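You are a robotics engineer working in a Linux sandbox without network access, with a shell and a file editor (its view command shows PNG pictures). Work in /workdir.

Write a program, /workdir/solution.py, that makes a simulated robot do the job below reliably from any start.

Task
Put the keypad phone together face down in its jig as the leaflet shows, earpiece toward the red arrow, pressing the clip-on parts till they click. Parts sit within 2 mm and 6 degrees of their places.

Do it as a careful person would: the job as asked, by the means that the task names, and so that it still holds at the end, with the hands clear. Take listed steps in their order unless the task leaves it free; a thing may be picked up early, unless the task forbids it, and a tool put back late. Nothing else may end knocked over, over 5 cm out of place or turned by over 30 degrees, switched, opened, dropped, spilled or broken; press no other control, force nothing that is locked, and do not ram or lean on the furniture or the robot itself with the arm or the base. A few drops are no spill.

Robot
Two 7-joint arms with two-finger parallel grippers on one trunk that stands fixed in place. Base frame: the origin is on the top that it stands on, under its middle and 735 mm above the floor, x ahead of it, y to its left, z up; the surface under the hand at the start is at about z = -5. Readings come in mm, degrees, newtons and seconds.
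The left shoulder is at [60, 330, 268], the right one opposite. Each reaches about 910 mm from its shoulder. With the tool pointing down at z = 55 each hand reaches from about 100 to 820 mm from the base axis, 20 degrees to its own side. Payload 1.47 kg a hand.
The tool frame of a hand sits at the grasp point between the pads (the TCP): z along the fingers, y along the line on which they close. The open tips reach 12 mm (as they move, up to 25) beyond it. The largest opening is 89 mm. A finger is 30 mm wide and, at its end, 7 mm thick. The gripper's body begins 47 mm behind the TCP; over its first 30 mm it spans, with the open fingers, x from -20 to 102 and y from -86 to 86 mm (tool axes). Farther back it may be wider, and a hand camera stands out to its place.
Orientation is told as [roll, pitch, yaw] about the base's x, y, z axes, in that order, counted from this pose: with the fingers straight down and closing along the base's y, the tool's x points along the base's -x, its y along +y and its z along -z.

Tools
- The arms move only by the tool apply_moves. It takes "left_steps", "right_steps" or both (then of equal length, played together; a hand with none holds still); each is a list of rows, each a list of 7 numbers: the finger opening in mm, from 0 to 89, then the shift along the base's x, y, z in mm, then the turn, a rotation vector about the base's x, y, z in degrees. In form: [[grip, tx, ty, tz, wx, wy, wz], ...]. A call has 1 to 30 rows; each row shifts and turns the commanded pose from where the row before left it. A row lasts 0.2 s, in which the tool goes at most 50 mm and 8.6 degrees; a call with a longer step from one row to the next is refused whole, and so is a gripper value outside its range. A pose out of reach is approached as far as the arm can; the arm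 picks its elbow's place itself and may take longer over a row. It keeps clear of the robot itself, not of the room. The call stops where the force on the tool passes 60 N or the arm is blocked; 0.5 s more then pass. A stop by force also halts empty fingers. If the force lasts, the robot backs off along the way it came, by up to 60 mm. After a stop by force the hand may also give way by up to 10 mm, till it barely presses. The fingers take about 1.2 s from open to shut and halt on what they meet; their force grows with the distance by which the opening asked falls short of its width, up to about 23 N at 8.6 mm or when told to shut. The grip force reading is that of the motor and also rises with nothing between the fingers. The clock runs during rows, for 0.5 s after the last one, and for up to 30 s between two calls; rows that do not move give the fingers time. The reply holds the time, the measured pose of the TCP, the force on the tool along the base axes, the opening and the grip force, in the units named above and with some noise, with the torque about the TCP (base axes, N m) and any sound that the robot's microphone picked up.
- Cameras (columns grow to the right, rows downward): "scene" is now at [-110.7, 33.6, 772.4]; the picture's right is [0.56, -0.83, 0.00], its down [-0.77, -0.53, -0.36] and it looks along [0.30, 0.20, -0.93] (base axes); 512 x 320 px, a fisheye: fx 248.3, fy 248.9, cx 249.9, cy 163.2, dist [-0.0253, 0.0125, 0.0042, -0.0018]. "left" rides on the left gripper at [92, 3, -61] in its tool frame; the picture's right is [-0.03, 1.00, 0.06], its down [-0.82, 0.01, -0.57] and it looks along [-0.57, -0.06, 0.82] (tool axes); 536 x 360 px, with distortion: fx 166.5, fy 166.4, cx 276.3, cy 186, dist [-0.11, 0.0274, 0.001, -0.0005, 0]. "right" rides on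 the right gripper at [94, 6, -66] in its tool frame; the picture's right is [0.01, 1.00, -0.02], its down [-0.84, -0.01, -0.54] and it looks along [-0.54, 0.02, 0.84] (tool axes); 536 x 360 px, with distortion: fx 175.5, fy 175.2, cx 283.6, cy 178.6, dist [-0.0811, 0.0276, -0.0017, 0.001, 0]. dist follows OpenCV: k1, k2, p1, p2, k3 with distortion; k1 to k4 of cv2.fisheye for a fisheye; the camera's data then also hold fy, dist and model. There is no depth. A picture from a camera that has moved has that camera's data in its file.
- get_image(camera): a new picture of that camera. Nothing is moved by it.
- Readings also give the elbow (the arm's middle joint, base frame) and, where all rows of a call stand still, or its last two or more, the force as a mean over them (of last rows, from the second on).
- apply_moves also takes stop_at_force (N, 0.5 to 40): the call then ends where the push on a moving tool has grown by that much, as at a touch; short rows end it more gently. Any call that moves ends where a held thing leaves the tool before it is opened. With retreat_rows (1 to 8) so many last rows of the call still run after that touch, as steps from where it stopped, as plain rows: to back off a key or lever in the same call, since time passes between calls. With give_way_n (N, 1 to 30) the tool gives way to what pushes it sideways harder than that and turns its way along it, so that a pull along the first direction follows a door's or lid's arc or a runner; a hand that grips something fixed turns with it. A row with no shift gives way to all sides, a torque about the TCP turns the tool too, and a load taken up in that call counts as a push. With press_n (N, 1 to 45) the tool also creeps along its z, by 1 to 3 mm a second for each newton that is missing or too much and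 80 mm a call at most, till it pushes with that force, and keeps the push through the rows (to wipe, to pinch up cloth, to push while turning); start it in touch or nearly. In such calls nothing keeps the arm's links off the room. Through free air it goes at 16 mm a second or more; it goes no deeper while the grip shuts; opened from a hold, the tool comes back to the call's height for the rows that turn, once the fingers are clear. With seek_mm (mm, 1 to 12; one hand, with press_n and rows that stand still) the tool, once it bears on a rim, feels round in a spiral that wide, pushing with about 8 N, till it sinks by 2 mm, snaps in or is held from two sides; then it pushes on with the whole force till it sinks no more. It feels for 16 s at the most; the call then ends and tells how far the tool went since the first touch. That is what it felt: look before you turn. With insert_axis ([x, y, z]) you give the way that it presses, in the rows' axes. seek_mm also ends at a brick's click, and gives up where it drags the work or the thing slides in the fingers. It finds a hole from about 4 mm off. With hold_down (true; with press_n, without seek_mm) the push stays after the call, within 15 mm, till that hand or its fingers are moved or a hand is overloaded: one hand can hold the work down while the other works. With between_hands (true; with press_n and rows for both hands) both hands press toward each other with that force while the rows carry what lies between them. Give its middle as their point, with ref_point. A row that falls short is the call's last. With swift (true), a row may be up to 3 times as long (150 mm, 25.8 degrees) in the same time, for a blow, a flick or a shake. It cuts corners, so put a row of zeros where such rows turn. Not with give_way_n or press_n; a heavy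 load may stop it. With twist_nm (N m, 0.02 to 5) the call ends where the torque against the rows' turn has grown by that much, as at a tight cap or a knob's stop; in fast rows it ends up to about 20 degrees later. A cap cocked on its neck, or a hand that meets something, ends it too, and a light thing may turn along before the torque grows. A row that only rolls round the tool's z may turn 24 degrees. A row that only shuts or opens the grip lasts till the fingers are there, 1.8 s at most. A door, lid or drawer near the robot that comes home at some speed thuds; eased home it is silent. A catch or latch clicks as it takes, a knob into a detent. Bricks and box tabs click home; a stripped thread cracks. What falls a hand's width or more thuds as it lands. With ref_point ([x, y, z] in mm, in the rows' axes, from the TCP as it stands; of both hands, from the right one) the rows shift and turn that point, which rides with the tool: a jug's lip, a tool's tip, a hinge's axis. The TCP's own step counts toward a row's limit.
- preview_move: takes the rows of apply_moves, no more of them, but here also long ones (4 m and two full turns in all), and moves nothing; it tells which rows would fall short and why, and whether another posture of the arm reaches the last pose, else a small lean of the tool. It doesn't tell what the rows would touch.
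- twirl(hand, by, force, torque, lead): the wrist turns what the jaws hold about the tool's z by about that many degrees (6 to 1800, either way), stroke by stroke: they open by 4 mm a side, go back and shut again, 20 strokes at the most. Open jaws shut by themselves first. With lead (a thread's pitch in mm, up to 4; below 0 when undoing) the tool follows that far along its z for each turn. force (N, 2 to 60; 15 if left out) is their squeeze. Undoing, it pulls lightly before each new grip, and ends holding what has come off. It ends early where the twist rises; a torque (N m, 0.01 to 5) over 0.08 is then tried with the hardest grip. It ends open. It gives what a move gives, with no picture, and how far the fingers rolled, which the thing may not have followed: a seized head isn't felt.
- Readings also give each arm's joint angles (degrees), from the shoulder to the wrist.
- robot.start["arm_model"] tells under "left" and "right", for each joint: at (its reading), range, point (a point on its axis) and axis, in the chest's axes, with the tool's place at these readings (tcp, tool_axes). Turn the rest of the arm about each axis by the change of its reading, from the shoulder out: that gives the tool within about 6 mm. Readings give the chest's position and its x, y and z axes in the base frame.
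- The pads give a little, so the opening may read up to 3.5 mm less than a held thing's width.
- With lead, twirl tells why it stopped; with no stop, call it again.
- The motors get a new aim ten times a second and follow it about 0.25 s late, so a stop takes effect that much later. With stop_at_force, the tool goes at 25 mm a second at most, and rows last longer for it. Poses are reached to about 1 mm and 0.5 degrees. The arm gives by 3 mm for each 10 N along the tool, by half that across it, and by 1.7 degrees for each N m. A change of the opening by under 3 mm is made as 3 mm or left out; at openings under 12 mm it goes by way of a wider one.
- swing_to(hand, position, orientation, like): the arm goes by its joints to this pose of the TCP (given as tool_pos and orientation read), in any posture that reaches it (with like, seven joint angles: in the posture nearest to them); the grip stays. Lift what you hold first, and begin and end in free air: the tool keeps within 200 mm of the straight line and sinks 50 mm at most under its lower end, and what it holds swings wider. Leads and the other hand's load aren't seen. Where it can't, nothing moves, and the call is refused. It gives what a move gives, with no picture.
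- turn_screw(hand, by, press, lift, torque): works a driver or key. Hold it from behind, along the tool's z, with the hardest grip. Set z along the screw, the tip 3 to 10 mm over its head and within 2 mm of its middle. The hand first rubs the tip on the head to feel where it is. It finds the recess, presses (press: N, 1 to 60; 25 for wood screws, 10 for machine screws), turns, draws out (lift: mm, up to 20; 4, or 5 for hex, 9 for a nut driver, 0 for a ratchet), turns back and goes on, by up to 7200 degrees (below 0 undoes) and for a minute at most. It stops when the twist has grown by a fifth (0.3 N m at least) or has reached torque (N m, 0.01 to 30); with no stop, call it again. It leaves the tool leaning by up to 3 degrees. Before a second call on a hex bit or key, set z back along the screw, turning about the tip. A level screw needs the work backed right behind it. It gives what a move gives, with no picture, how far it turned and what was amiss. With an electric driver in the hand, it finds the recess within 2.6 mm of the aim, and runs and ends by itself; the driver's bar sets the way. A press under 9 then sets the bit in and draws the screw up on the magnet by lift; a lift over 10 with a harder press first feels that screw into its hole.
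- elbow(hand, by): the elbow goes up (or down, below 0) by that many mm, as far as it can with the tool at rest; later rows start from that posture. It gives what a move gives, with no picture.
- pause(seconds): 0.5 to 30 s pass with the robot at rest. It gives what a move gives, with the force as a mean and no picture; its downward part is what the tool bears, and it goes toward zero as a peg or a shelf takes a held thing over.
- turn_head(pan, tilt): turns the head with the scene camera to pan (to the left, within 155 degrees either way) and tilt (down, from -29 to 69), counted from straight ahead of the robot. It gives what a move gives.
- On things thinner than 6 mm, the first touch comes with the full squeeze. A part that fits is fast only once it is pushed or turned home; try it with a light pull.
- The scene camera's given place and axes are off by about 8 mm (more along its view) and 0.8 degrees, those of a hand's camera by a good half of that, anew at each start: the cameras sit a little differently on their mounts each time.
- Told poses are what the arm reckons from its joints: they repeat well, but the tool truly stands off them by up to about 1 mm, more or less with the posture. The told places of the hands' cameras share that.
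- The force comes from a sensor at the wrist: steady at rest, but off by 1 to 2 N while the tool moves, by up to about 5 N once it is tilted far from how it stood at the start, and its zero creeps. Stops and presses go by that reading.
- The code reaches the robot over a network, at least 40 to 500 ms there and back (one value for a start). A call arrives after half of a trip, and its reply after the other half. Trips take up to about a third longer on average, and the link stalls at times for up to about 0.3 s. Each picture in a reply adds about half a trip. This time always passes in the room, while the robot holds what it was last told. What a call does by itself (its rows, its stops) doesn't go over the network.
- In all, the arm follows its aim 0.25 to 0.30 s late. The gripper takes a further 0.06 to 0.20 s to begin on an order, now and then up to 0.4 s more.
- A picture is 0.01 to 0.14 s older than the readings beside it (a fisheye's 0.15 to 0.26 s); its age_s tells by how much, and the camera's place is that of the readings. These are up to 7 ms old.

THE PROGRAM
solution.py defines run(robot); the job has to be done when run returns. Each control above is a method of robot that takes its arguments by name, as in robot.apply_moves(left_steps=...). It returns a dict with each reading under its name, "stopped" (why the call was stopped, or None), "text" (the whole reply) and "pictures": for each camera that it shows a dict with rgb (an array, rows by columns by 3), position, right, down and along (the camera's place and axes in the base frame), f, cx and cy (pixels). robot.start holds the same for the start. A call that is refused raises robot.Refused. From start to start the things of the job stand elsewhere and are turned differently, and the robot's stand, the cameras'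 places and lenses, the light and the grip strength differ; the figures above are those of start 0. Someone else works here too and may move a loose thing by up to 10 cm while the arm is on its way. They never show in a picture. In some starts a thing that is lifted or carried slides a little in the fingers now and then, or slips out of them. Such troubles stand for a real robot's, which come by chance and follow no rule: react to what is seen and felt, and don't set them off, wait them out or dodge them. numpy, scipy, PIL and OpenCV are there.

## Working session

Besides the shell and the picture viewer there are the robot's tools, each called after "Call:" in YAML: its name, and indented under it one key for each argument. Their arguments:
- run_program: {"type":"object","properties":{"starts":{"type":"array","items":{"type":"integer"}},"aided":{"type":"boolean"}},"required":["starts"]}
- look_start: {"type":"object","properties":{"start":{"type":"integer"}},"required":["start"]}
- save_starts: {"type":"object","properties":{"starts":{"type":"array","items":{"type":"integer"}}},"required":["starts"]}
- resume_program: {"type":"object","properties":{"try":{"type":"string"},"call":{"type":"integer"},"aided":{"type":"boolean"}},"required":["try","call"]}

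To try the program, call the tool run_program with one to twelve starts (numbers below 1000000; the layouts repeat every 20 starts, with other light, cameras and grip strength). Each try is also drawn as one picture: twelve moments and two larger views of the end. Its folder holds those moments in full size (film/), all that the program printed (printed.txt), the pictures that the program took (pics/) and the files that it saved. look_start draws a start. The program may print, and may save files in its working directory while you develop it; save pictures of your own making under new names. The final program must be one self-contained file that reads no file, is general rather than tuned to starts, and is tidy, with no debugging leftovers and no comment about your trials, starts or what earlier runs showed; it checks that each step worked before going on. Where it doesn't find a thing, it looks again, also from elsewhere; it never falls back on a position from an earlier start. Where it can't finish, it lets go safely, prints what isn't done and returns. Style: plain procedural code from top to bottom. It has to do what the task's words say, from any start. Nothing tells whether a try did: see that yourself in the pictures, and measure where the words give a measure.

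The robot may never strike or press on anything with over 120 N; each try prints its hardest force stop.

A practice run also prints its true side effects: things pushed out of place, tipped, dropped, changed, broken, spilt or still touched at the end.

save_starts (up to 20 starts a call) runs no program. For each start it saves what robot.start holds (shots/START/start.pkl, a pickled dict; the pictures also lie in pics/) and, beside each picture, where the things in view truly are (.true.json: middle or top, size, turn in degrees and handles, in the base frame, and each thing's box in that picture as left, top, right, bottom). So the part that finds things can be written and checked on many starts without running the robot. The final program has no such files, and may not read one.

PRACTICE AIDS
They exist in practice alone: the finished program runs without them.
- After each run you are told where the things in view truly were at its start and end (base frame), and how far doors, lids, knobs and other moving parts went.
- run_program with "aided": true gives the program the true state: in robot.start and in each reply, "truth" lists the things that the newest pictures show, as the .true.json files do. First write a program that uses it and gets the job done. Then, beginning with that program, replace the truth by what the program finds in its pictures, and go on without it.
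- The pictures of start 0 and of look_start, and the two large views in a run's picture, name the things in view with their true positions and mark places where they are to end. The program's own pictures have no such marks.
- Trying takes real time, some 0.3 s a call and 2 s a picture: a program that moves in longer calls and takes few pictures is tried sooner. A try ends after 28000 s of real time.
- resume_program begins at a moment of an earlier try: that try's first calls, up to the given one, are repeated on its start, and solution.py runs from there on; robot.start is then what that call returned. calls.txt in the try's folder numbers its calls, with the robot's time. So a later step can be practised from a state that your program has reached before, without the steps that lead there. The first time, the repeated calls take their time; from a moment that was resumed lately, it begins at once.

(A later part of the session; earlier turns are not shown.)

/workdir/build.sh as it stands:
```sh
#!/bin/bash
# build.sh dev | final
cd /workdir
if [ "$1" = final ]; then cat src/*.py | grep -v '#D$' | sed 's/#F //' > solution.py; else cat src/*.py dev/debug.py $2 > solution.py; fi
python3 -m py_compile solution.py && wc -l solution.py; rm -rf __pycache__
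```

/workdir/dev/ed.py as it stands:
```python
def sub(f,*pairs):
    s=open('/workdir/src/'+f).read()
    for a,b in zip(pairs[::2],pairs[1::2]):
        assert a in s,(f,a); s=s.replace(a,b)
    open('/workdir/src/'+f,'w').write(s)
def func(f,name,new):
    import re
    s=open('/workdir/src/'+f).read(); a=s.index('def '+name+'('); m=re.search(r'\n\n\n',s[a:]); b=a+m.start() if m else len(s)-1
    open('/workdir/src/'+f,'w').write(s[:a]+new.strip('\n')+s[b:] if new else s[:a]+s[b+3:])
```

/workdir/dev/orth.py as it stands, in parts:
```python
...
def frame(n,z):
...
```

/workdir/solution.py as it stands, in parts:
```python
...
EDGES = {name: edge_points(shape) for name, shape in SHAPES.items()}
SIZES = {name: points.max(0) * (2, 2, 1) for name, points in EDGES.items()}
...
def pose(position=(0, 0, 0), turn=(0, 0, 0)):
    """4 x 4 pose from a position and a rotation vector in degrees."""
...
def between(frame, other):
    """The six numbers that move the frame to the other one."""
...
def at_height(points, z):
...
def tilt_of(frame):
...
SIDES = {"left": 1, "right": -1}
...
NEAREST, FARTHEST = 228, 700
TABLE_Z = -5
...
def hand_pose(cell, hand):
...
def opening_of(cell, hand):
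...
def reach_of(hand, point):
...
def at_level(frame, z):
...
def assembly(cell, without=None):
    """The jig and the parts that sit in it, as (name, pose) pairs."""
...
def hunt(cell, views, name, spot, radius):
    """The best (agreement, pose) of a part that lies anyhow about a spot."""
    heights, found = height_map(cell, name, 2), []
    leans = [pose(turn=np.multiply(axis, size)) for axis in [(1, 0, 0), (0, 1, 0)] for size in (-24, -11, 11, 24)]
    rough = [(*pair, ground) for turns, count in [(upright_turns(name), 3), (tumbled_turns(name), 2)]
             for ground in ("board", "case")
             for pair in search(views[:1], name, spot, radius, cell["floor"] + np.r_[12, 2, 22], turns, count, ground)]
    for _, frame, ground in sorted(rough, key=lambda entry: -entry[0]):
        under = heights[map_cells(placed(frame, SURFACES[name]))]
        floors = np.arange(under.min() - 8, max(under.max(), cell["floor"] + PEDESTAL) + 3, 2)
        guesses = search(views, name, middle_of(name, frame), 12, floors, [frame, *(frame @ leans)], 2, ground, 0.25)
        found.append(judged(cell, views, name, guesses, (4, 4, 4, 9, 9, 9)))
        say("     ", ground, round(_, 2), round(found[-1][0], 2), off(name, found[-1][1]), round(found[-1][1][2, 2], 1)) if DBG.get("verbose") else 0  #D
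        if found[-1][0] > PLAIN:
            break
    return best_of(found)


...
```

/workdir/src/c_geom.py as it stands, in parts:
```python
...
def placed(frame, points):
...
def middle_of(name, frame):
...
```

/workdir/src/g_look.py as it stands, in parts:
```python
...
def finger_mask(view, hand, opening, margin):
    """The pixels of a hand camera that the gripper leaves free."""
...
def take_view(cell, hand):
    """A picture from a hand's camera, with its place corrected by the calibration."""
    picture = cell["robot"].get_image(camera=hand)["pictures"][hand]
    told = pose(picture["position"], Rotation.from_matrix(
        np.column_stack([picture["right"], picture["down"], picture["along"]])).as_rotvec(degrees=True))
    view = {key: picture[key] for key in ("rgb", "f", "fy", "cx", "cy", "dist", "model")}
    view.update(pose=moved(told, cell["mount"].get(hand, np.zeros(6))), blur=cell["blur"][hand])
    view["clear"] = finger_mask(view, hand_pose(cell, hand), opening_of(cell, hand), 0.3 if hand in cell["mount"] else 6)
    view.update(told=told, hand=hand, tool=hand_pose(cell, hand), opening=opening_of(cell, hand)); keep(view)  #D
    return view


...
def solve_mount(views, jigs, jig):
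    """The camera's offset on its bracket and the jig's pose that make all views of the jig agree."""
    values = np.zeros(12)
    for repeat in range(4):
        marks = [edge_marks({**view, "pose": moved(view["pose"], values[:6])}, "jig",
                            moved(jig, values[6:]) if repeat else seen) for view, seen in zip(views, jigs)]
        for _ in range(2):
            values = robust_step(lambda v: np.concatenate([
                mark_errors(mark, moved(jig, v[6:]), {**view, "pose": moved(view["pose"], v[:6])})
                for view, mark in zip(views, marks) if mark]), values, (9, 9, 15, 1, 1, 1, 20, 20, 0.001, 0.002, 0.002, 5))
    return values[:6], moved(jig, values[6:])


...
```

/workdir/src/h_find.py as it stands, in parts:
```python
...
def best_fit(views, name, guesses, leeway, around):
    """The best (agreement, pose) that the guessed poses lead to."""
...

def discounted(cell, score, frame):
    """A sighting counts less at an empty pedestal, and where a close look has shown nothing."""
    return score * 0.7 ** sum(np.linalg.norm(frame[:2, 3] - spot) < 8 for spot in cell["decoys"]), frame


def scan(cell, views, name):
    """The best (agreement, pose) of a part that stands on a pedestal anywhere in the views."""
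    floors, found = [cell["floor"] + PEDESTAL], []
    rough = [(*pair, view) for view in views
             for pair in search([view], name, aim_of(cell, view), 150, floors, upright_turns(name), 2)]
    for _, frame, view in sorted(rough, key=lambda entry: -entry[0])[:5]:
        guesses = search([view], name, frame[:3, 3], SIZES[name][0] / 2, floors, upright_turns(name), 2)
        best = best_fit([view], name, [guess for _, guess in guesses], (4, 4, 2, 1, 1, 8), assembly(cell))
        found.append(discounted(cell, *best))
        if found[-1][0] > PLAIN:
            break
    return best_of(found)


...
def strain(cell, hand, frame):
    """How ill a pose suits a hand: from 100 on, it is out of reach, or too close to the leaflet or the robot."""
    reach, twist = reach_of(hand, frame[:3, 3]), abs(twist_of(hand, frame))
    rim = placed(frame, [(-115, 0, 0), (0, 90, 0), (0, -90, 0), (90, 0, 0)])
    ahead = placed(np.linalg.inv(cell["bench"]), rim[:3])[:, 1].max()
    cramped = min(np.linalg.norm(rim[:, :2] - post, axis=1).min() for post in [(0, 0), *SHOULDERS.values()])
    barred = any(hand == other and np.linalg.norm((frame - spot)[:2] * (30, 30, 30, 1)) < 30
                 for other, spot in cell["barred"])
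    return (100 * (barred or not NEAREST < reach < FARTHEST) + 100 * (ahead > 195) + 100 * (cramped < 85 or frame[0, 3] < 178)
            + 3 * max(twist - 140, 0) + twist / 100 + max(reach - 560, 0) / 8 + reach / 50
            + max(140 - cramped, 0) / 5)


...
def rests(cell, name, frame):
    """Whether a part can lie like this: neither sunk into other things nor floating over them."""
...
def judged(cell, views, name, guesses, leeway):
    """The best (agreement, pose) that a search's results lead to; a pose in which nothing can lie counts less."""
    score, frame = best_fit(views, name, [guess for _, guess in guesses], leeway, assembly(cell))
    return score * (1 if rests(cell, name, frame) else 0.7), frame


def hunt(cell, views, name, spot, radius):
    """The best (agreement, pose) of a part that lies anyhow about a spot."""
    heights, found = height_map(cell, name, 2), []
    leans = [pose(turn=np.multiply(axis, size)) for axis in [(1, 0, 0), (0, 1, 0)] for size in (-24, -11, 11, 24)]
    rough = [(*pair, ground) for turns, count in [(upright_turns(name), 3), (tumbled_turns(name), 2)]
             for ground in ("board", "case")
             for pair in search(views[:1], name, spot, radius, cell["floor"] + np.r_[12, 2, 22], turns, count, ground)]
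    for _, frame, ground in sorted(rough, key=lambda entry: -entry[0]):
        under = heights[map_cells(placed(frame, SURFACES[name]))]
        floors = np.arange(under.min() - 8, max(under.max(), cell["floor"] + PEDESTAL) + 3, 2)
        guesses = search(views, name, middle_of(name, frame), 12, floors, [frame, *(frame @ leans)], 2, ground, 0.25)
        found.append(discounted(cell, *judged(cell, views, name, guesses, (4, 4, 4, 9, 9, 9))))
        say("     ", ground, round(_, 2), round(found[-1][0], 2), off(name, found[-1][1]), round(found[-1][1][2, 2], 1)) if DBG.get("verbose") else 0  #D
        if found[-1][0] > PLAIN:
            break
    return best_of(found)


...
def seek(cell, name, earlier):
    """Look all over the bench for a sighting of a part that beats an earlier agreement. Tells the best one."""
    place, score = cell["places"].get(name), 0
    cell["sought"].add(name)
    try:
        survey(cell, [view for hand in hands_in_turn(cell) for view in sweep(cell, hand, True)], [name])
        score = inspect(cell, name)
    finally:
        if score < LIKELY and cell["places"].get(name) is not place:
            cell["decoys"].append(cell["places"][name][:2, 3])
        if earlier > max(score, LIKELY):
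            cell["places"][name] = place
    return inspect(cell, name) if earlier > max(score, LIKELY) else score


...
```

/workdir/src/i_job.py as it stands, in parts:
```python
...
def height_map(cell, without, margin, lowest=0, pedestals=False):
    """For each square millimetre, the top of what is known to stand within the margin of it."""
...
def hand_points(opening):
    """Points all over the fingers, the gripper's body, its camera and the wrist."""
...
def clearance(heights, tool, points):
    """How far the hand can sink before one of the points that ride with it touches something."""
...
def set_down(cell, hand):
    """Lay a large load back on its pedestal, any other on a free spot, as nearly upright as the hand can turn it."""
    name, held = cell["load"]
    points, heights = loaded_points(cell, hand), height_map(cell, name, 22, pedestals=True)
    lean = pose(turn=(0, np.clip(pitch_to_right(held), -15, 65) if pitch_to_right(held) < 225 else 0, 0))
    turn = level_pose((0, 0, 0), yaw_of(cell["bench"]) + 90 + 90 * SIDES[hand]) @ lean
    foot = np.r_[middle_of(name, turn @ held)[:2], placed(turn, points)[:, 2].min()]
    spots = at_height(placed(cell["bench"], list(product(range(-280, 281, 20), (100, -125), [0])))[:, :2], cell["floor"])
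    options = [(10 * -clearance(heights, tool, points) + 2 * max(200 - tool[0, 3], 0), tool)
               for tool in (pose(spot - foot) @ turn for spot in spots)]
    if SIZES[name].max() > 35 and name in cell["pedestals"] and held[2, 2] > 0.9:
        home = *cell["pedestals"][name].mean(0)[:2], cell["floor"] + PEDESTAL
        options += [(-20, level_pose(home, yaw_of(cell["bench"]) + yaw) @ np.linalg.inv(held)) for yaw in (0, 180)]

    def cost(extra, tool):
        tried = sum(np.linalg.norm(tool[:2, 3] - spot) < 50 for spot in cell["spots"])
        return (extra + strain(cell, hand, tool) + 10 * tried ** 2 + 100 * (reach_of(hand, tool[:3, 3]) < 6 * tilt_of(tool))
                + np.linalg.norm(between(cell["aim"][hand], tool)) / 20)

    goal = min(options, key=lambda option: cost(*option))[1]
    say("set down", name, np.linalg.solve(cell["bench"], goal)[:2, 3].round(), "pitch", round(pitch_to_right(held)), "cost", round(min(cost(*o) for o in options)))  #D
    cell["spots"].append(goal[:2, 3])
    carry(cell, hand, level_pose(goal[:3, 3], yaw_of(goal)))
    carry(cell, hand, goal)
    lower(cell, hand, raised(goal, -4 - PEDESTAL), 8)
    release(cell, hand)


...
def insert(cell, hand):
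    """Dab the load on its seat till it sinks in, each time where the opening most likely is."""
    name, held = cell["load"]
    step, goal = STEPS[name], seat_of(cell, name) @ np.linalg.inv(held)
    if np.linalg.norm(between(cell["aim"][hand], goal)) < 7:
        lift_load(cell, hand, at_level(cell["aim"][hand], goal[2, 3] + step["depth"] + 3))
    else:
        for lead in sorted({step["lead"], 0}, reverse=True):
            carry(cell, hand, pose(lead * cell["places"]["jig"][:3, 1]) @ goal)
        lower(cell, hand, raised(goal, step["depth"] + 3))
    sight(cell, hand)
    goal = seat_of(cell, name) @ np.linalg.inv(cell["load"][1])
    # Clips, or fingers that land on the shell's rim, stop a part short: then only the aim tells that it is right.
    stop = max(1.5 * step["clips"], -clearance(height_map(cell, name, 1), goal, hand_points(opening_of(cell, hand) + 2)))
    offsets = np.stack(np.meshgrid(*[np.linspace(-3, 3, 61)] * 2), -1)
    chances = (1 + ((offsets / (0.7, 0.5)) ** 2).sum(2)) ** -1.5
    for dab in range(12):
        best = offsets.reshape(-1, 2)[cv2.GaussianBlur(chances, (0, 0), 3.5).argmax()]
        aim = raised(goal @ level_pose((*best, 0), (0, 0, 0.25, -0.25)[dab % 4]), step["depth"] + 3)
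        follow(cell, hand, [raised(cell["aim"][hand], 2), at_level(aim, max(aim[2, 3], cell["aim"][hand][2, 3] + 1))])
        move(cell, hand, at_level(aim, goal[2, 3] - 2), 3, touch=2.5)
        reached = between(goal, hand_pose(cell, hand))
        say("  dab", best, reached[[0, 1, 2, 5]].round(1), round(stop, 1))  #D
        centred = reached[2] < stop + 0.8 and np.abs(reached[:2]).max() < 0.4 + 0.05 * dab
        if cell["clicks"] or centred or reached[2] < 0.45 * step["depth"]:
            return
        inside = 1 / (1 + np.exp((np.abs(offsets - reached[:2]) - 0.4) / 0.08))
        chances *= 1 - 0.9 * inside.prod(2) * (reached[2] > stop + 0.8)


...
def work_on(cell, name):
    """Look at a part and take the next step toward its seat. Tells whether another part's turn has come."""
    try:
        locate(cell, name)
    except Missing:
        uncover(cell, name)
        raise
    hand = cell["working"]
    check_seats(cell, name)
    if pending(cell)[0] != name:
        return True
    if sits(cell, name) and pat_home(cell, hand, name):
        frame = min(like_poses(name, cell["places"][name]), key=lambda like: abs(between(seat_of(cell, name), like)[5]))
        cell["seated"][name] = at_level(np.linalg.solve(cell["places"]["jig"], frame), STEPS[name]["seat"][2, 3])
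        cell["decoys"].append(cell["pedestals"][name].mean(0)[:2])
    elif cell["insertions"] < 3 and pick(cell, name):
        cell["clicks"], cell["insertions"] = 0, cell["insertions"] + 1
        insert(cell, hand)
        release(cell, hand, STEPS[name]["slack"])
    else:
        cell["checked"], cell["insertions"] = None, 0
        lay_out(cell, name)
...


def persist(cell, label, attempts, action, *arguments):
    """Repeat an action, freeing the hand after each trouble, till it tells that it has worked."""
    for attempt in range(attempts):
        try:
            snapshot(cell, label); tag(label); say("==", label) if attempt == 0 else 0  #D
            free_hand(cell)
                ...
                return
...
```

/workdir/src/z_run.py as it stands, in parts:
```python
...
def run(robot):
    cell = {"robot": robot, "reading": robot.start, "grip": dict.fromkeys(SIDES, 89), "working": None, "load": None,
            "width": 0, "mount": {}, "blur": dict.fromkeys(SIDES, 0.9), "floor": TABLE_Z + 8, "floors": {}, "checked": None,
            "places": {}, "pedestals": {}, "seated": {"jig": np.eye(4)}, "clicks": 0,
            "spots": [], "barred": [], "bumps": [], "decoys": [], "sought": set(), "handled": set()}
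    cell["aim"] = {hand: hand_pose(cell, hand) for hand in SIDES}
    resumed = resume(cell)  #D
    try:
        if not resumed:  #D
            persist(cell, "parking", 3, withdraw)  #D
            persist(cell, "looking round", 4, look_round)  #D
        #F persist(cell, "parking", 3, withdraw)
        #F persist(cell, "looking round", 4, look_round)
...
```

View /workdir/pics/a.png

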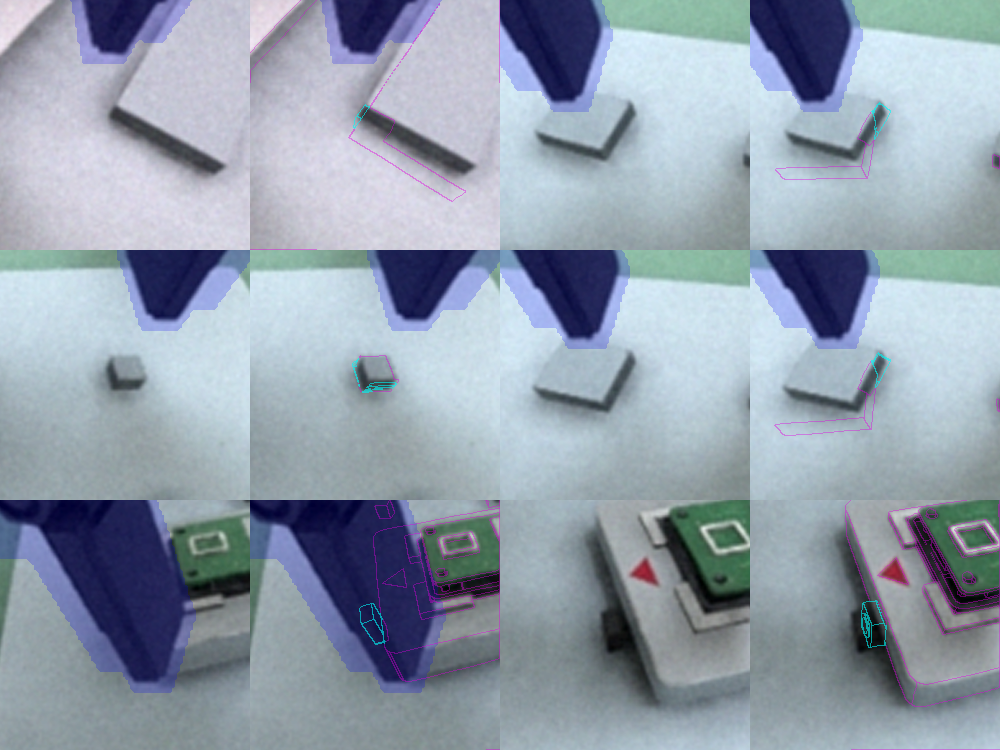

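```bash
cd /workdir && cat > /tmp/e.py <<'EOF'
exec(open('/workdir/dev/ed.py').read())
func('h_find.py','discounted','''def credit(cell, name, frame):
    """A sighting of a small part counts less at an empty pedestal, and where a close look has shown nothing."""
    gaps = [np.linalg.norm((points - middle_of(name, frame))[:, :2], axis=1).min() for points in cell["decoys"]]
    return 0.82 ** sum(gap < 6 and SIZES[name].max() < 35 for gap in gaps)
''')
sub('h_find.py', '''        best = best_fit([view], name, [guess for _, guess in guesses], (4, 4, 2, 1, 1, 8), assembly(cell))
        found.append(discounted(cell, *best))
''', '''        score, frame = best_fit([view], name, [guess for _, guess in guesses], (4, 4, 2, 1, 1, 8), assembly(cell))
        found.append((score * credit(cell, name, frame), frame))
''', '''found.append(discounted(cell, *judged(cell, views, name, guesses, (4, 4, 4, 9, 9, 9))))''', '''found.append(judged(cell, views, name, guesses, (4, 4, 4, 9, 9, 9)))''',
'''    return score * (1 if rests(cell, name, frame) else 0.7), frame''', '''    return score * credit(cell, name, frame) * (1 if rests(cell, name, frame) else 0.7), frame''',
'''cell["decoys"].append(cell["places"][name][:2, 3])''', '''cell["decoys"].append(placed(cell["places"][name], EDGES[name]))''')
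sub('i_job.py', 'cell["decoys"].append(cell["pedestals"][name].mean(0)[:2])', 'cell["decoys"].append(cell["pedestals"][name])')
EOF
python3 /tmp/e.py && ./build.sh final && awk 'length>120{print FILENAME": "FNR": "length}' solution.py; python3 -m pyflakes solution.py 2>&1 | head; cat src/c_geom.py | sed -n 1,70p; cat src/e_search.py
```

```text
1640 solution.py
solution.py: 543: 121
solution.py: 767: 121
solution.py: 826: 123
solution.py: 960: 126
solution.py: 1354: 121
solution.py: 1363: 124
solution.py: 1489: 121
solution.py: 1623: 124
python3.13: No module named pyflakes

# ---------------------------------------------------------------- poses and projection

def pose(position=(0, 0, 0), turn=(0, 0, 0)):
    """4 x 4 pose from a position and a rotation vector in degrees."""
    matrix = np.eye(4)
    matrix[:3, :3] = Rotation.from_rotvec(turn, degrees=True).as_matrix()
    matrix[:3, 3] = position
    return matrix


def level_pose(position, yaw):
    return pose(position, (0, 0, yaw))


def moved(frame, step):
    """The frame after a shift and a turn (six numbers) along its own axes."""
    return frame @ pose(step[:3], step[3:])


def between(frame, other):
    """The six numbers that move the frame to the other one."""
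    step = np.linalg.solve(frame, other)
    return np.r_[step[:3, 3], Rotation.from_matrix(step[:3, :3]).as_rotvec(degrees=True)]


def placed(frame, points):
    return np.asarray(points, float) @ frame[:3, :3].T + frame[:3, 3]


def at_height(points, z):
    return np.column_stack([points, np.broadcast_to(z, len(points))])


def wrapped(angle):
    return (angle + 180) % 360 - 180


def yaw_of(frame):
    return np.degrees(np.arctan2(-frame[0, 1], frame[1, 1]))


def tilt_of(frame):
    return np.degrees(np.arccos(min(1.0, abs(frame[2, 2]))))


def middle_of(name, frame):
    return placed(frame, (0, 0, SIZES[name][2] / 2))


def lens(view, points):
    """Pixels of points given in the camera's frame."""
    depth = np.maximum(points[..., 2], 0.3 * np.hypot(points[..., 0], points[..., 1]) + 1e-6)
    x, y, k = points[..., 0] / depth, points[..., 1] / depth, view["dist"]
    r2 = x * x + y * y
    if view["model"] == "fisheye":
        angle = np.arctan(np.sqrt(r2))
        gain = angle * np.polyval([*k[3::-1], 1], angle ** 2) / np.sqrt(r2 + 1e-12)
        u, v = x * gain, y * gain
    else:
        edge = np.minimum(r2, 1.7 * (view["cx"] ** 2 + view["cy"] ** 2) / view["f"] ** 2)
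        gain = np.polyval([k[4], k[1], k[0], 1], edge)
        u = x * gain + 2 * k[2] * x * y + k[3] * (r2 + 2 * x * x)
        v = y * gain + k[2] * (r2 + 2 * y * y) + 2 * k[3] * x * y
    return np.stack([view["f"] * u + view["cx"], view["fy"] * v + view["cy"]], -1)


def project(view, points):
    """Pixels of points given in the base frame."""
    return lens(view, (points - view["pose"][:3, 3]) @ view["pose"][:3, :3])


# ---------------------------------------------------------------- searching pictures for a part

def edges_of(rgb):
    """The slopes of the tones, evened out so that strong edges don't drown faint ones."""
    slopes = np.dstack(np.gradient(cv2.GaussianBlur(tones(rgb), (0, 0), 0.6), axis=(0, 1)))
    return slopes / ((slopes ** 2).sum(2, keepdims=True) + 0.001) ** 0.25


def plan_view(view, centre, cells, pitch):
    """Edges in a level square around the centre as a picture shows it, and where it does show it."""
    fine = 3 if pitch > 1.5 else 2
    steps = ((np.arange(cells * fine) + 0.5) / fine - cells / 2) * pitch
    pixels = project(view, centre + np.dstack([*np.meshgrid(steps, steps), np.zeros((len(steps),) * 2)]))
    layers = np.dstack([view["rgb"], view["clear"]]).astype(np.float32)
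    layers = cv2.remap(layers, pixels.astype(np.float32), None, cv2.INTER_LINEAR)
    layers = cv2.resize(layers, (cells, cells), interpolation=cv2.INTER_AREA)
    return edges_of(layers[..., :3]), cv2.erode(layers[..., 3], np.ones((5, 5))) > 0.99


def template(view, name, frame, centre, cells, pitch, ground):
    """Edges of a part as plan_view would show it, and the patch that is worth comparing."""
    eye = view["pose"][:3, 3]

    def to_cells(points):
        spots = eye + (points - eye) * (centre[2] - eye[2]) / (points[..., 2:] - eye[2])
        return ((spots - centre)[..., :2] / pitch + cells / 2) * 3 - 0.5

    labels = draw([(name, frame)], to_cells, eye, (3 * cells,) * 2)
    blur = np.hypot(view["blur"], 0.5) * np.linalg.norm(centre - eye) / view["f"] / pitch
    rgb = PALETTE[np.maximum(labels, 3 * PAINTS.index(ground))]
    rgb = cv2.GaussianBlur(cv2.resize(rgb, (cells, cells), interpolation=cv2.INTER_AREA), (0, 0), blur)
    margin = cv2.getStructuringElement(cv2.MORPH_ELLIPSE, (2 * round(2 + 2 / pitch) + 1,) * 2)
    return edges_of(rgb), cv2.dilate(labels[1::3, 1::3], margin) > 0


def spectra(values, shown, cells):
    layers = np.dstack([values, (values ** 2).sum(2), np.ones(shown.shape, np.float32)]) * shown[..., None]
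    return fft.rfft2(np.moveaxis(layers, 2, 0), (cells, cells))


def match_map(picture, model, patch, cells):
    """For each shift of the template, how much of the picture it explains, and whether enough is in view."""
    valid = cells - len(patch) + 1
    area, shared, seen, expected = fft.irfft2(
        np.stack([picture[-1] * model[-1], (picture[:-2] * model[:-2]).sum(0), picture[-2] * model[-1],
                  picture[-1] * model[-2]]), (cells, cells))[:, :valid, :valid]
    return shared / np.sqrt(np.maximum(np.maximum(seen, 0.5 * expected) * expected, 1e-6)), area > 0.7 * patch.sum()


def search(views, name, spot, radius, floors, turns, count, ground="board", apart=1):
    """The best distinct (score, pose) pairs of a part near a spot, on one of the floors, in one of the turns."""
    length = np.linalg.norm(SIZES[name])
    pitch = np.clip(max(length / 55, radius / 70), 0.7, 3)
    small = int(1.25 * length / pitch) + 10
    cells = fft.next_fast_len(small + int(2 * radius / pitch), real=True)
    pictures, found = {}, []
    for turn in turns:
        body = placed(turn, EDGES[name])
        rise = 2 * round(np.ptp(body[:, 2]) * 0.4)
        frame = pose(np.r_[spot[:2], floors[0]] - np.r_[middle_of(name, turn)[:2], body[:, 2].min()]) @ turn
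        drawings = [template(view, name, frame, np.r_[spot[:2], floors[0] + rise], small, pitch, ground)
                    for view in views]
        drawings = [(spectra(drawn, patch, cells).conj(), patch) for drawn, patch in drawings]
        for floor in floors:
            if floor + rise not in pictures:
                pictures[floor + rise] = [spectra(*plan_view(view, np.r_[spot[:2], floor + rise], cells, pitch), cells)
                                          for view in views]
            scores, shown = np.stack([match_map(picture, *drawing, cells)
                                      for picture, drawing in zip(pictures[floor + rise], drawings)], 1)
            scores = (scores * shown).sum(0) / (0.85 * shown.sum(0) + 0.15 * len(views))
            for _ in range(count):
                _, score, _, peak = cv2.minMaxLoc(scores)
                found.append((score, pose((*np.subtract(peak, (cells - small) / 2) * pitch, floor - floors[0])) @ frame))
                cv2.circle(scores, peak, int(12 / pitch), 0, -1)
    best = []
    for score, frame in sorted(found, key=lambda pair: -pair[0]):
        steps = [between(other, frame) for _, other in best]
        if len(best) < count and all(np.linalg.norm(step / (12, 12, 30, 40, 40, 40)) > apart for step in steps):
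            best.append((score, frame))
    return best


def right_way_round(views, name, frame, around):
    """Of a pose and the one turned end for end, the one whose markings the pictures show."""
    poses, vote = [frame, frame @ level_pose((0, 0, 0), 180)], 0
    for view in views if STEPS[name]["repeats"] == 360 else []:
        tiles = edge_tiles(view, name, frame, around, 1)
        if tiles:
            this, that = (edges_of(sketch(view, [*around, (name, guess)], tiles))[tiles["clear"]] for guess in poses)
            vote += ((edges_of(tiles["picture"])[tiles["clear"]] - 0.3 * (this + that)) * (this - that)).sum()
    return poses[int(vote < 0)]
```

```bash
cd /workdir && cat > /tmp/e.py <<'EOF'
exec(open('/workdir/dev/ed.py').read())
sub('e_search.py','''                found.append((score, pose((*np.subtract(peak, (cells - small) / 2) * pitch, floor - floors[0])) @ frame))
''','''                shift = np.subtract(peak, (cells - small) / 2) * pitch
                found.append((score, pose((*shift, floor - floors[0])) @ frame))
''')
sub('g_look.py','''    view["clear"] = finger_mask(view, hand_pose(cell, hand), opening_of(cell, hand), 0.3 if hand in cell["mount"] else 6)
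''','''    margin = 0.3 if hand in cell["mount"] else 6
    view["clear"] = finger_mask(view, hand_pose(cell, hand), opening_of(cell, hand), margin)
''','''    values = np.zeros(12)
''','''    values, leeway = np.zeros(12), (9, 9, 15, 1, 1, 1, 20, 20, 0.001, 0.002, 0.002, 5)
''','values, (9, 9, 15, 1, 1, 1, 20, 20, 0.001, 0.002, 0.002, 5))','values, leeway)')
sub('h_find.py','''    return (100 * (barred or not NEAREST < reach < FARTHEST) + 100 * (ahead > 195) + 100 * (cramped < 85 or frame[0, 3] < 178)
            + 3 * max(twist - 140, 0) + twist / 100 + max(reach - 560, 0) / 8 + reach / 50
            + max(140 - cramped, 0) / 5)
''','''    faults = [barred or not NEAREST < reach < FARTHEST, ahead > 195, cramped < 85 or frame[0, 3] < 178]
    return (100 * sum(faults) + 3 * max(twist - 140, 0) + twist / 100 + max(reach - 560, 0) / 8 + reach / 50
            + max(140 - cramped, 0) / 5)
''')
sub('i_job.py','''    spots = at_height(placed(cell["bench"], list(product(range(-280, 281, 20), (100, -125), [0])))[:, :2], cell["floor"])
''','''    spots = placed(at_level(cell["bench"], cell["floor"]), list(product(range(-280, 281, 20), (100, -125), [0])))
''','''        return (extra + strain(cell, hand, tool) + 10 * tried ** 2 + 100 * (reach_of(hand, tool[:3, 3]) < 6 * tilt_of(tool))
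                + np.linalg.norm(between(cell["aim"][hand], tool)) / 20)
''','''        too_near = reach_of(hand, tool[:3, 3]) < 6 * tilt_of(tool)
        return (extra + strain(cell, hand, tool) + 10 * tried ** 2 + 100 * too_near
                + np.linalg.norm(between(cell["aim"][hand], tool)) / 20)
''','''    stop = max(1.5 * step["clips"], -clearance(height_map(cell, name, 1), goal, hand_points(opening_of(cell, hand) + 2)))
''','''    fingers = hand_points(opening_of(cell, hand) + 2)
    stop = max(1.5 * step["clips"], -clearance(height_map(cell, name, 1), goal, fingers))
''','''    for attempt in range(attempts):
''','''    for _ in range(attempts):
''','if attempt == 0 else 0','if _ == 0 else 0')
s=open('/workdir/src/z_run.py').read()
a=s.index('    cell = {"robot"'); b=s.index('    cell["aim"] =')
s=s[:a]+'''    cell = {
        # The arms: the last reply, the hand at work, what it holds, how wide that is, and the clicks heard.
        "robot": robot, "reading": robot.start, "grip": dict.fromkeys(SIDES, 89), "working": None, "load": None,
        "width": 0, "clicks": 0, "insertions": 0,
        # The cameras, the board's height as each arm reckons it, and the hand that has measured the jig last.
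        "mount": {}, "blur": dict.fromkeys(SIDES, 0.9), "floor": TABLE_Z + 8, "floors": {}, "checked": None,
        # Where things lie on the bench, and where parts sit in the jig.
        "places": {}, "pedestals": {}, "seated": {"jig": np.eye(4)},
        # What has been tried: spots to lay parts on, poses out of reach or blocked, and misleading sights.
        "spots": [], "barred": [], "bumps": [], "decoys": [], "sought": set(), "handled": set()}
'''+s[b:]
open('/workdir/src/z_run.py','w').write(s)
EOF
python3 /tmp/e.py && ./build.sh final && awk 'length>120{print FILENAME": "FNR": "length}' solution.py; python3 - <<'EOF'
import numpy as np
print(sum([np.True_,np.True_,False]))
EOF
./build.sh dev; cat dev/sum.py
```

```text
1650 solution.py
2
1729 solution.py
# sum.py RUN [width] [from-part]: one line per part
import sys,re,glob
W=int(sys.argv[2]) if len(sys.argv)>2 else 260
for d in sorted(glob.glob('/workdir/runs/'+sys.argv[1])):
    out=[d.split('/')[-1]+' ']
    for l in open(d+'/printed.txt'):
        l=re.sub(r' +',' ',l.strip()); m=re.match(r'\[(\d+) v(-?\d+)\] ?(.*)',l); b=m.group(3) if m else l
        b=re.sub(r'(?<![\d])0\.','.',b.replace('[ ','[').replace(' ]',']')); A=re.findall(r'\[([^\]]*)\]',b)
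        if b.startswith('=='): out.append(f'{m.group(1)} v{m.group(2)} {b[3:9]}: ')
        elif b.startswith('locate'): q=re.search(r'(left|right) (\S+)',b); out[-1]+=q.group(1)[0].upper()+q.group(2)+' '
        elif b.startswith('grip'): out[-1]+='g '
        elif b.startswith('sight'): out[-1]+='s('+b.split()[2]+' '+A[2].split()[0]+(' SLID '+A[3] if 'SLID' in b else '')+') '
        elif b.startswith('dab'): out[-1]+='d'+A[1].split()[2]+' '
        elif b.startswith('pat'): out[-1]+='p'+A[0].split()[2]+' '
        elif b.startswith('press'): out[-1]+='F'+A[0].split()[2]+' '
        elif b.startswith('SOUND'): out[-1]+=b.split('heard: ')[-1].upper()+' '
        elif b.startswith('check'): out[-1]+='CHECKFAIL ' if 'failed' in b else 'c '
        elif b.startswith('survey'): out[-1]+='survey('+','.join(p.strip() for p in b[7:].split(',') if p.strip() and ('[' in p or float(re.search(r' (-?\d?\.\d+)',p).group(1))<.8 or b.count(',')<3))+') '
        elif b.startswith(('sits','near','per view','find_jig','calibrated','elbow')): pass
        elif 'left the tool' in b: out[-1]+='SLIP '
        elif b.endswith('DROP'): out[-1]+='DROP '
        elif b.startswith('lay out'): out[-1]+='lay('+' '.join(re.findall(r'-?[\d.]+',b))+') '
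        elif b.startswith('set down'): out[-1]+='setdown('+b.split('pitch ')[1]+') '
        elif b.startswith(('File','try:','assemble','mount_part','raise','Traceback','if resume')): pass
        else: out[-1]+='<'+b[:90]+'> '
    out=[re.sub(r'(?:d\S+ ){3,}',lambda m:'d*%d:%s '%(m.group(0).count('d'),m.group(0).split()[-1][1:]),o) for o in out]
    if len(sys.argv)>3: out=out[:1]+[o for o in out[1:] if len(o)>int(sys.argv[3]) or o is out[-1]]
    for o in out: print(o if len(o)<=W else o[:W-70]+' ... '+o[-70:])
```

Call:
run_program:
  starts: [103,108,110,112,115,119]

```text
start 103: the program ran to its end; ended at 944 s after 649 calls; force stops 0; side effects: none; picture: runs/044_start103/film.png
truly, at the start (base frame, mm): front shell middle [316.0, 119.0, 18.0], turned 91.0 degrees; display middle [285.0, 223.0, 16.0], turned -102.0 degrees; keypad middle [360.0, 214.0, 16.0], turned -91.0 degrees; round menu key middle [293.0, 293.0, 16.0], turned -96.0 degrees; green call key middle [348.0, 287.0, 16.0], turned -96.0 degrees; red call key middle [402.0, 281.0, 16.0], turned -96.0 degrees; earpiece middle [426.0, 209.0, 15.0], turned -120.0 degrees; green circuit board middle [295.0, -95.0, 14.0], turned 77.0 degrees; camera middle [410.0, -102.0, 15.0], turned -96.0 degrees; ringer speaker middle [408.0, -175.0, 15.0], turned 119.0 degrees; rear frame middle [280.0, -183.0, 18.0], turned 84.0 degrees; small battery middle [399.0, -258.0, 15.0], turned -9.0 degrees; orange back cover middle [270.0, -271.0, 16.0], turned 84.0 degrees; phone jig middle [342.0, 11.0, 13.0], turned -96.0 degrees; keypad phone parts board middle [347.0, 10.0, 7.0], turned -96.0 degrees; keypad phone leaflet middle [614.0, -19.0, 120.0], turned -96.0 degrees
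truly, at the end (base frame, mm): front shell middle [342.0, 11.0, 26.0], turned -96.0 degrees; rear frame middle [342.0, 11.0, 31.0], turned -96.0 degrees; orange back cover middle [342.0, 11.0, 37.0], turned -96.0 degrees
                                                                                                                                                                                                                                                                                                                                                                                                                                                                                                                                                                                                                                                                                                                                                                                                                                                                                                                                                                                                                                                                                                                                                                                                                                                                                                                                                                                                                                                                                                                                                                                                                                                                                                                                                                                                                                                                                                                                                                                                                                                                                                                                                                                                                                                              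                                                                                                                                                                                                                                                                                                           real 1225 cpu 64 views 100

start 108: the program ran to its end; ended at 1046 s after 739 calls; force stops 0; side effects: none; picture: runs/044_start108/film.png
truly, at the start (base frame, mm): front shell middle [248.0, 98.0, 19.0], turned -100.0 degrees; display middle [219.0, 202.0, 17.0], turned 75.0 degrees; keypad middle [288.0, 197.0, 17.0], turned -87.0 degrees; round menu key middle [215.0, 270.0, 17.0], turned -92.0 degrees; green call key middle [270.0, 269.0, 17.0], turned -92.0 degrees; red call key middle [325.0, 267.0, 17.0], turned -92.0 degrees; earpiece middle [353.0, 195.0, 16.0], turned -92.0 degrees; green circuit board middle [242.0, -121.0, 16.0], turned -86.0 degrees; camera middle [364.0, -116.0, 17.0], turned -64.0 degrees; ringer speaker middle [372.0, -182.0, 16.0], turned -63.0 degrees; rear frame middle [255.0, -211.0, 20.0], turned -95.0 degrees; small battery middle [366.0, -274.0, 17.0], turned -162.0 degrees; orange back cover middle [238.0, -294.0, 18.0], turned 88.0 degrees; keypad phone leaflet middle [557.0, -12.0, 126.0], turned -93.0 degrees; phone jig middle [287.0, -7.0, 15.0], turned -92.0 degrees; keypad phone parts board middle [292.0, -7.0, 9.0], turned -92.0 degrees
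truly, at the end (base frame, mm): front shell middle [287.0, -7.0, 27.0], turned -92.0 degrees; rear frame middle [287.0, -7.0, 33.0], turned -92.0 degrees; orange back cover middle [287.0, -7.0, 39.0], turned -92.0 degrees
                                                                                                                                                                                                                                                                                                                                                                                                                                                                                                                                                                                                                                                                                                                                                                                                                                                                                                                                                                                                                                                                                                                                                                                                                                                                                                                                                                                                                                                                                                                                                                                                                                                                                                                                                                                                                                                                                                                                                                                                                                                                                                                                                                                                                                                              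                                                                                                                                                                                                                                                                                                            real 1486 cpu 60 views 99

start 110: the program ran to its end; ended at 1223 s after 804 calls; force stops 0; side effects: none; picture: runs/044_start110/film.png
truly, at the start (base frame, mm): front shell middle [291.0, 84.0, 20.0], turned -113.0 degrees; display middle [269.0, 167.0, 18.0], turned -100.0 degrees; keypad middle [344.0, 161.0, 18.0], turned -89.0 degrees; round menu key middle [274.0, 238.0, 18.0], turned -94.0 degrees; green call key middle [329.0, 234.0, 18.0], turned -94.0 degrees; red call key middle [384.0, 230.0, 18.0], turned -94.0 degrees; earpiece middle [406.0, 157.0, 17.0], turned -106.0 degrees; green circuit board middle [291.0, -152.0, 16.0], turned -78.0 degrees; camera middle [404.0, -155.0, 17.0], turned 87.0 degrees; ringer speaker middle [411.0, -227.0, 17.0], turned -69.0 degrees; rear frame middle [254.0, -238.0, 21.0], turned 93.0 degrees; small battery middle [399.0, -308.0, 17.0], turned 179.0 degrees; orange back cover middle [254.0, -323.0, 19.0], turned 79.0 degrees; keypad phone leaflet middle [593.0, -118.0, 122.0], turned -94.0 degrees; phone jig middle [333.0, -42.0, 16.0], turned -94.0 degrees; keypad phone parts board middle [338.0, -43.0, 10.0], turned -94.0 degrees
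truly, at the end (base frame, mm): front shell middle [335.0, -43.0, 28.0], turned -94.0 degrees; rear frame middle [335.0, -43.0, 34.0], turned -94.0 degrees; orange back cover middle [335.0, -43.0, 40.0], turned -94.0 degrees; label feeder middle [299.0, 748.0, 34.0], turned -64.0 degrees
                                                                                                                                                                                                                                                                                                                                                                                                                                                                                                                                                                                                                                                                                                                                                                                                                                                                                                                                                                                                                                                                                                                                                                                                                                                                                                                                                                                                                                                                                                                                                                                                                                                                                                                                                                                                                                                                                                                                                                                                                                                                                                                                                                                           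                                                                                                                                                                                                                                                                                                                                                                              real 1826 cpu 64 views 104

start 112: the program ran to its end; ended at 1144 s after 763 calls; force stops 0; side effects: none; picture: runs/044_start112/film.png
truly, at the start (base frame, mm): front shell middle [346.0, 91.0, 19.0], turned 95.0 degrees; display middle [295.0, 196.0, 17.0], turned -102.0 degrees; keypad middle [370.0, 189.0, 17.0], turned -91.0 degrees; round menu key middle [303.0, 267.0, 17.0], turned -96.0 degrees; green call key middle [357.0, 261.0, 17.0], turned -96.0 degrees; red call key middle [412.0, 256.0, 17.0], turned -96.0 degrees; earpiece middle [434.0, 180.0, 16.0], turned -112.0 degrees; green circuit board middle [301.0, -123.0, 15.0], turned 69.0 degrees; camera middle [425.0, -128.0, 16.0], turned -117.0 degrees; ringer speaker middle [430.0, -202.0, 16.0], turned 57.0 degrees; rear frame middle [304.0, -214.0, 19.0], turned 68.0 degrees; small battery middle [423.0, -284.0, 16.0], turned 169.0 degrees; orange back cover middle [286.0, -297.0, 17.0], turned 80.0 degrees; keypad phone leaflet middle [627.0, -73.0, 128.0], turned -96.0 degrees; phone jig middle [354.0, -15.0, 14.0], turned -96.0 degrees; keypad phone parts board middle [359.0, -15.0, 8.0], turned -96.0 degrees
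truly, at the end (base frame, mm): front shell middle [354.0, -15.0, 27.0], turned -96.0 degrees; rear frame middle [354.0, -15.0, 32.0], turned -96.0 degrees; orange back cover middle [354.0, -15.0, 38.0], turned -96.0 degrees; label feeder middle [305.0, 741.0, 34.0], turned -98.0 degrees
                                                                                                                                                                                                                                                                                                                                                                                                                                                                                                                                                                                                                                                                                                                                                                                                                                                                                                                                                                                                                                                                                                                                                                                                                                                                                                                                                                                                                                                                                                                                                                                                                                                                                                                                                                                                                                                                                                                                                                                                                                                                                                                                                                                           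                                                                                                                                                                                                                                                                                                                                                                              real 1423 cpu 84 views 118

start 115: the program ran to its end; ended at 1183 s after 735 calls; force stops 0; side effects: none; picture: runs/044_start115/film.png
truly, at the start (base frame, mm): front shell middle [301.0, 85.0, 16.0], turned -67.0 degrees; display middle [242.0, 170.0, 14.0], turned -94.0 degrees; keypad middle [317.0, 173.0, 14.0], turned -83.0 degrees; round menu key middle [239.0, 241.0, 14.0], turned -88.0 degrees; green call key middle [294.0, 244.0, 14.0], turned -88.0 degrees; red call key middle [349.0, 246.0, 14.0], turned -88.0 degrees; earpiece middle [384.0, 171.0, 13.0], turned -73.0 degrees; green circuit board middle [297.0, -145.0, 12.0], turned -89.0 degrees; camera middle [414.0, -132.0, 14.0], turned -88.0 degrees; ringer speaker middle [430.0, -203.0, 13.0], turned 115.0 degrees; rear frame middle [298.0, -232.0, 17.0], turned 85.0 degrees; small battery middle [428.0, -286.0, 14.0], turned -18.0 degrees; orange back cover middle [286.0, -318.0, 15.0], turned -89.0 degrees; phone jig middle [330.0, -30.0, 12.0], turned -88.0 degrees; keypad phone parts board middle [335.0, -30.0, 6.0], turned -88.0 degrees; keypad phone leaflet middle [603.0, -19.0, 117.0], turned -88.0 degrees
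truly, at the end (base frame, mm): front shell middle [330.0, -31.0, 24.0], turned -87.0 degrees; camera middle [374.0, -28.0, 32.0], turned -178.0 degrees; rear frame middle [330.0, -31.0, 30.0], turned -87.0 degrees; orange back cover middle [330.0, -31.0, 36.0], turned -87.0 degrees
                                                                                                                                                                                                                                                                                                                                                                                                                                                                                                                                                                                                                                                                                                                                                                                                                                                                                                                                                                                                                                                                                                                                                                                                                                                                                                                                                                                                                                                                                                                                                                                                                                                                                                                                                                                                                                                                                                                                                                                                                                                                                                                                                                                                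                                                                                                                                                                                                                                                                                                                                                                         real 1655 cpu 54 views 101

start 119: the program ran to its end; ended at 1273 s after 771 calls; force stops 0; side effects: none; picture: runs/044_start119/film.png
truly, at the start (base frame, mm): front shell middle [329.0, 85.0, 17.0], turned 100.0 degrees; display middle [275.0, 181.0, 15.0], turned 174.0 degrees; keypad middle [338.0, 181.0, 15.0], turned -79.0 degrees; round menu key middle [256.0, 244.0, 15.0], turned -84.0 degrees; green call key middle [311.0, 250.0, 15.0], turned -84.0 degrees; red call key middle [366.0, 256.0, 15.0], turned -84.0 degrees; green circuit board middle [340.0, -142.0, 13.0], turned 94.0 degrees; camera middle [456.0, -115.0, 14.0], turned -96.0 degrees; ringer speaker middle [475.0, -183.0, 14.0], turned 86.0 degrees; rear frame middle [348.0, -224.0, 18.0], turned 96.0 degrees; small battery middle [485.0, -276.0, 14.0], turned -10.0 degrees; orange back cover middle [364.0, -315.0, 15.0], turned 94.0 degrees; keypad phone leaflet middle [647.0, 1.0, 126.0], turned -84.0 degrees; phone jig middle [366.0, -21.0, 13.0], turned -84.0 degrees; keypad phone parts board middle [371.0, -20.0, 7.0], turned -84.0 degrees
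truly, at the end (base frame, mm): front shell middle [366.0, -20.0, 25.0], turned -84.0 degrees; green circuit board middle [366.0, -21.0, 29.0], turned -83.0 degrees; ringer speaker middle [324.0, -25.0, 32.0], turned 96.0 degrees; rear frame middle [366.0, -20.0, 30.0], turned -83.0 degrees; small battery middle [368.0, -20.0, 35.0], turned -83.0 degrees; orange back cover middle [366.0, -20.0, 36.0], turned -83.0 degrees
                                                                                                                                                                                                                                                                                                                                                                                                                                                                                                                                                                                                                                                                                                                                                                                                                                                                                                                                                                                                                                                                                                                                                                                                                                                                                                                                                                                                                                                                                                                                                                                                                                                                                                                                                                                                                                                                                                                                                                                                                                                  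                                                                                                                                                                                                                                                                                                                                                                                                                                                                                                                       real 1743 cpu 64 views 110
```

```bash
cd /workdir && python3 dev/sum.py '044*' 300 62; python3 dev/ev.py '044*' 6; ls runs/044_start119 runs/044_start119/film | head -30
```

```text
044_start103 
0 v-1 parkin: <straighten left -46 -26 -> [-1. -.] [-.5 .2 .1]> 
331 v53 earpie: L.9 g s(.68 .88) d.4 c R.75 <seat display .65 gap 24> p.3 
518 v80 batter: R.95 g SLIP c R.96 g s(.88 .79) d1.8 R.77 p1.8 SNAP F23.4 p.8 
586 v89 back c: CHECKFAIL c L.83 g s(.65 .83) d2.2 L.89 p2.2 SNAP F7.5 p1. <The phone is put together.> 
641 v99 parkin: <real 1225 cpu 64 views 100> 
044_start108 
473 v71 ringer: R.9 g s(.86 .62) d1.1 R.92 p1.5 SNAP F23.2 p.2 
569 v81 rear f: R.8 g s(.82 .86) d*7:1.4 R.85 p1.3 SNAP F24.6 p.2 
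627 v86 batter: R.96 g s(.89 .83) d1.7 R.86 p1.9 SNAP F18.2 p.6 
677 v91 back c: c L.83 g s(.79 .82) d2.3 L.89 p2. SNAP F3.3 p.8 <The phone is put together.> 
731 v98 parkin: <real 1486 cpu 60 views 99> 
044_start110 
90 v21 front : c L.89 g s(.94 .91) d*12:2.6 L.96 p2.1 g s(.95 .88) d*8:.4 L.98 p.5 
465 v68 ringer: c L.98 g s(.86 .84) d1.6 d1.5 L.97 p.9 SNAP F15.7 p-.2 
573 v82 rear f: c L.77 g s(.87 .84) d*12:2.6 L.94 p1.6 SNAP F34.6 p.6 
662 v89 batter: c R.94 g s(.88 .82) d5.5 d1.6 R.86 p1.7 SNAP F9.2 p.7 
725 v96 back c: c L.86 g s(.82 .84) d1.8 L.9 p1.9 SNAP F34.4 p.6 <The phone is put together.> 
795 v103 parkin: <real 1826 cpu 64 views 104> 
044_start112 
10 v-1 lookin: <cal .78 [355. -22.5 6.9 -95.9 .2]> <cal .76 [361. -13.5 6.9 -95.9 .2]> <cal .8 [351.5 -15.2 11. -95.7 .5]> survey() 
251 v46 round : c R.52 R.41 survey(round m .75) c L.81 g s(.73 .66) d.2 L.96 p-.2 
509 v85 ringer: c R.97 g s(.51 .83) d.8 R.97 p1. SNAP F12.6 p-.5 
565 v92 camera: R.96 g s(.87 .9) d1.5 d1.4 R.93 p1.3 SNAP F10.1 p-.1 
649 v102 batter: R.96 g s(.66 .8) d1.7 R.83 p1.8 SNAP F7.5 p.7 
695 v107 back c: CHECKFAIL c L.83 g s(.59 .78) d2.5 d2.3 L.88 p2.6 SNAP F7.6 p1.4 <The phone is put together.> 
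755 v117 parkin: <real 1423 cpu 84 views 118> 
044_start115 
87 v21 front : c L.9 g s(.87 .83) d*12:3.1 L.97 p2. g s(.89 .84) d*4:.6 L.98 p.3 
480 v70 ringer: L.95 g s(.76 .9) d*12:3.9 L.95 p1. SNAP F5.7 p-.3 
589 v83 rear f: R.81 g s(.69 .91) d*5:1.4 R.96 p1.7 SNAP F11.6 p.6 
667 v93 back c: c L.89 g s(.81 .84) d1.3 L.89 p2.1 SNAP F19.5 p1.2 <The phone is put together.> 
726 v100 parkin: <real 1655 cpu 54 views 101> 
044_start119 
0 v-1 parkin: <straighten right -54 -24 -> [-2. -1.] [-.5 -.1 -.3]> 
134 v28 red ca: L.95 g s(.91 .83) d-.1 L.91 lay(16 12 3.4 10) g setdown(159 cost 19) c L.94 lay(11 13 6.3 0) g setdown(0 cost 18) c L.96 g s(.93 .85) d.3 L.94 p-.1 
466 v73 circui: L.9 g SLIP c L.89 <seat keypad .19 gap 9> <seat round menu key .32 gap 10> <seat green call key .0 gap 7> g s(.94 .85) d.7 L.91 p-.5 
525 v82 ringer: L.95 g s(.87 .9) d*4:1. L.96 p.9 SNAP F27.3 p-.4 
628 v94 rear f: R.79 g s(.84 .89) d1.8 R.88 p1.5 SNAP F23.5 p. 
671 v99 batter: R.96 g s(.90 .8) d1.7 R.86 p2.1 SNAP F29.2 p.8 
717 v104 back c: R.85 g s(.82 .79) d2. R.87 p1.9 SNAP F28.3 p.6 <The phone is put together.> 
763 v109 parkin: <real 1743 cpu 64 views 110> 
start103 543 r 22 cmd [-56. 270.  26.   0.  -0. -87.] at [360. -69.  65.] [   0.   -0. -161.] j [ 34.   4.   7. 144.  -1.  33.  22.] e [ 114. -286.  557.] stopped in row 16 (right hand): the held thing left the tool; the commanded pose is now the measured one
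start115 569 r 14 cmd [-39. 103.  19.  -0.   0. -90.] at [375. -29.  61.] [  -0.    0. -177.] j [ 42.  10.   2. 136.  -0.  34.  41.] e [ 136. -260.  547.] stopped in row 14 (right hand): the held thing left the tool; the commanded pose is now the measured one
start119 483 l 25 cmd [ 25. 121.  17.   0.  -0. 182.] at [364. -29.  56.] [  0.   0. 172.] j [ 70.  17. -20. 128.  10.  36.  35.] e [123. 211. 534.] stopped in row 23 (left hand): the held thing left the tool; the commanded pose is now the measured one
runs/044_start119:
calls.txt
dbg.pkl
film
film.png
pics
printed.txt
solution.py

runs/044_start119/film:
00_0s.png
01_37s.png
02_91s.png
03_136s.png
04_213s.png
05_300s.png
06_460s.png
07_634s.png
08_780s.png
09_913s.png
10_1127s.png
11_1273s.png
```

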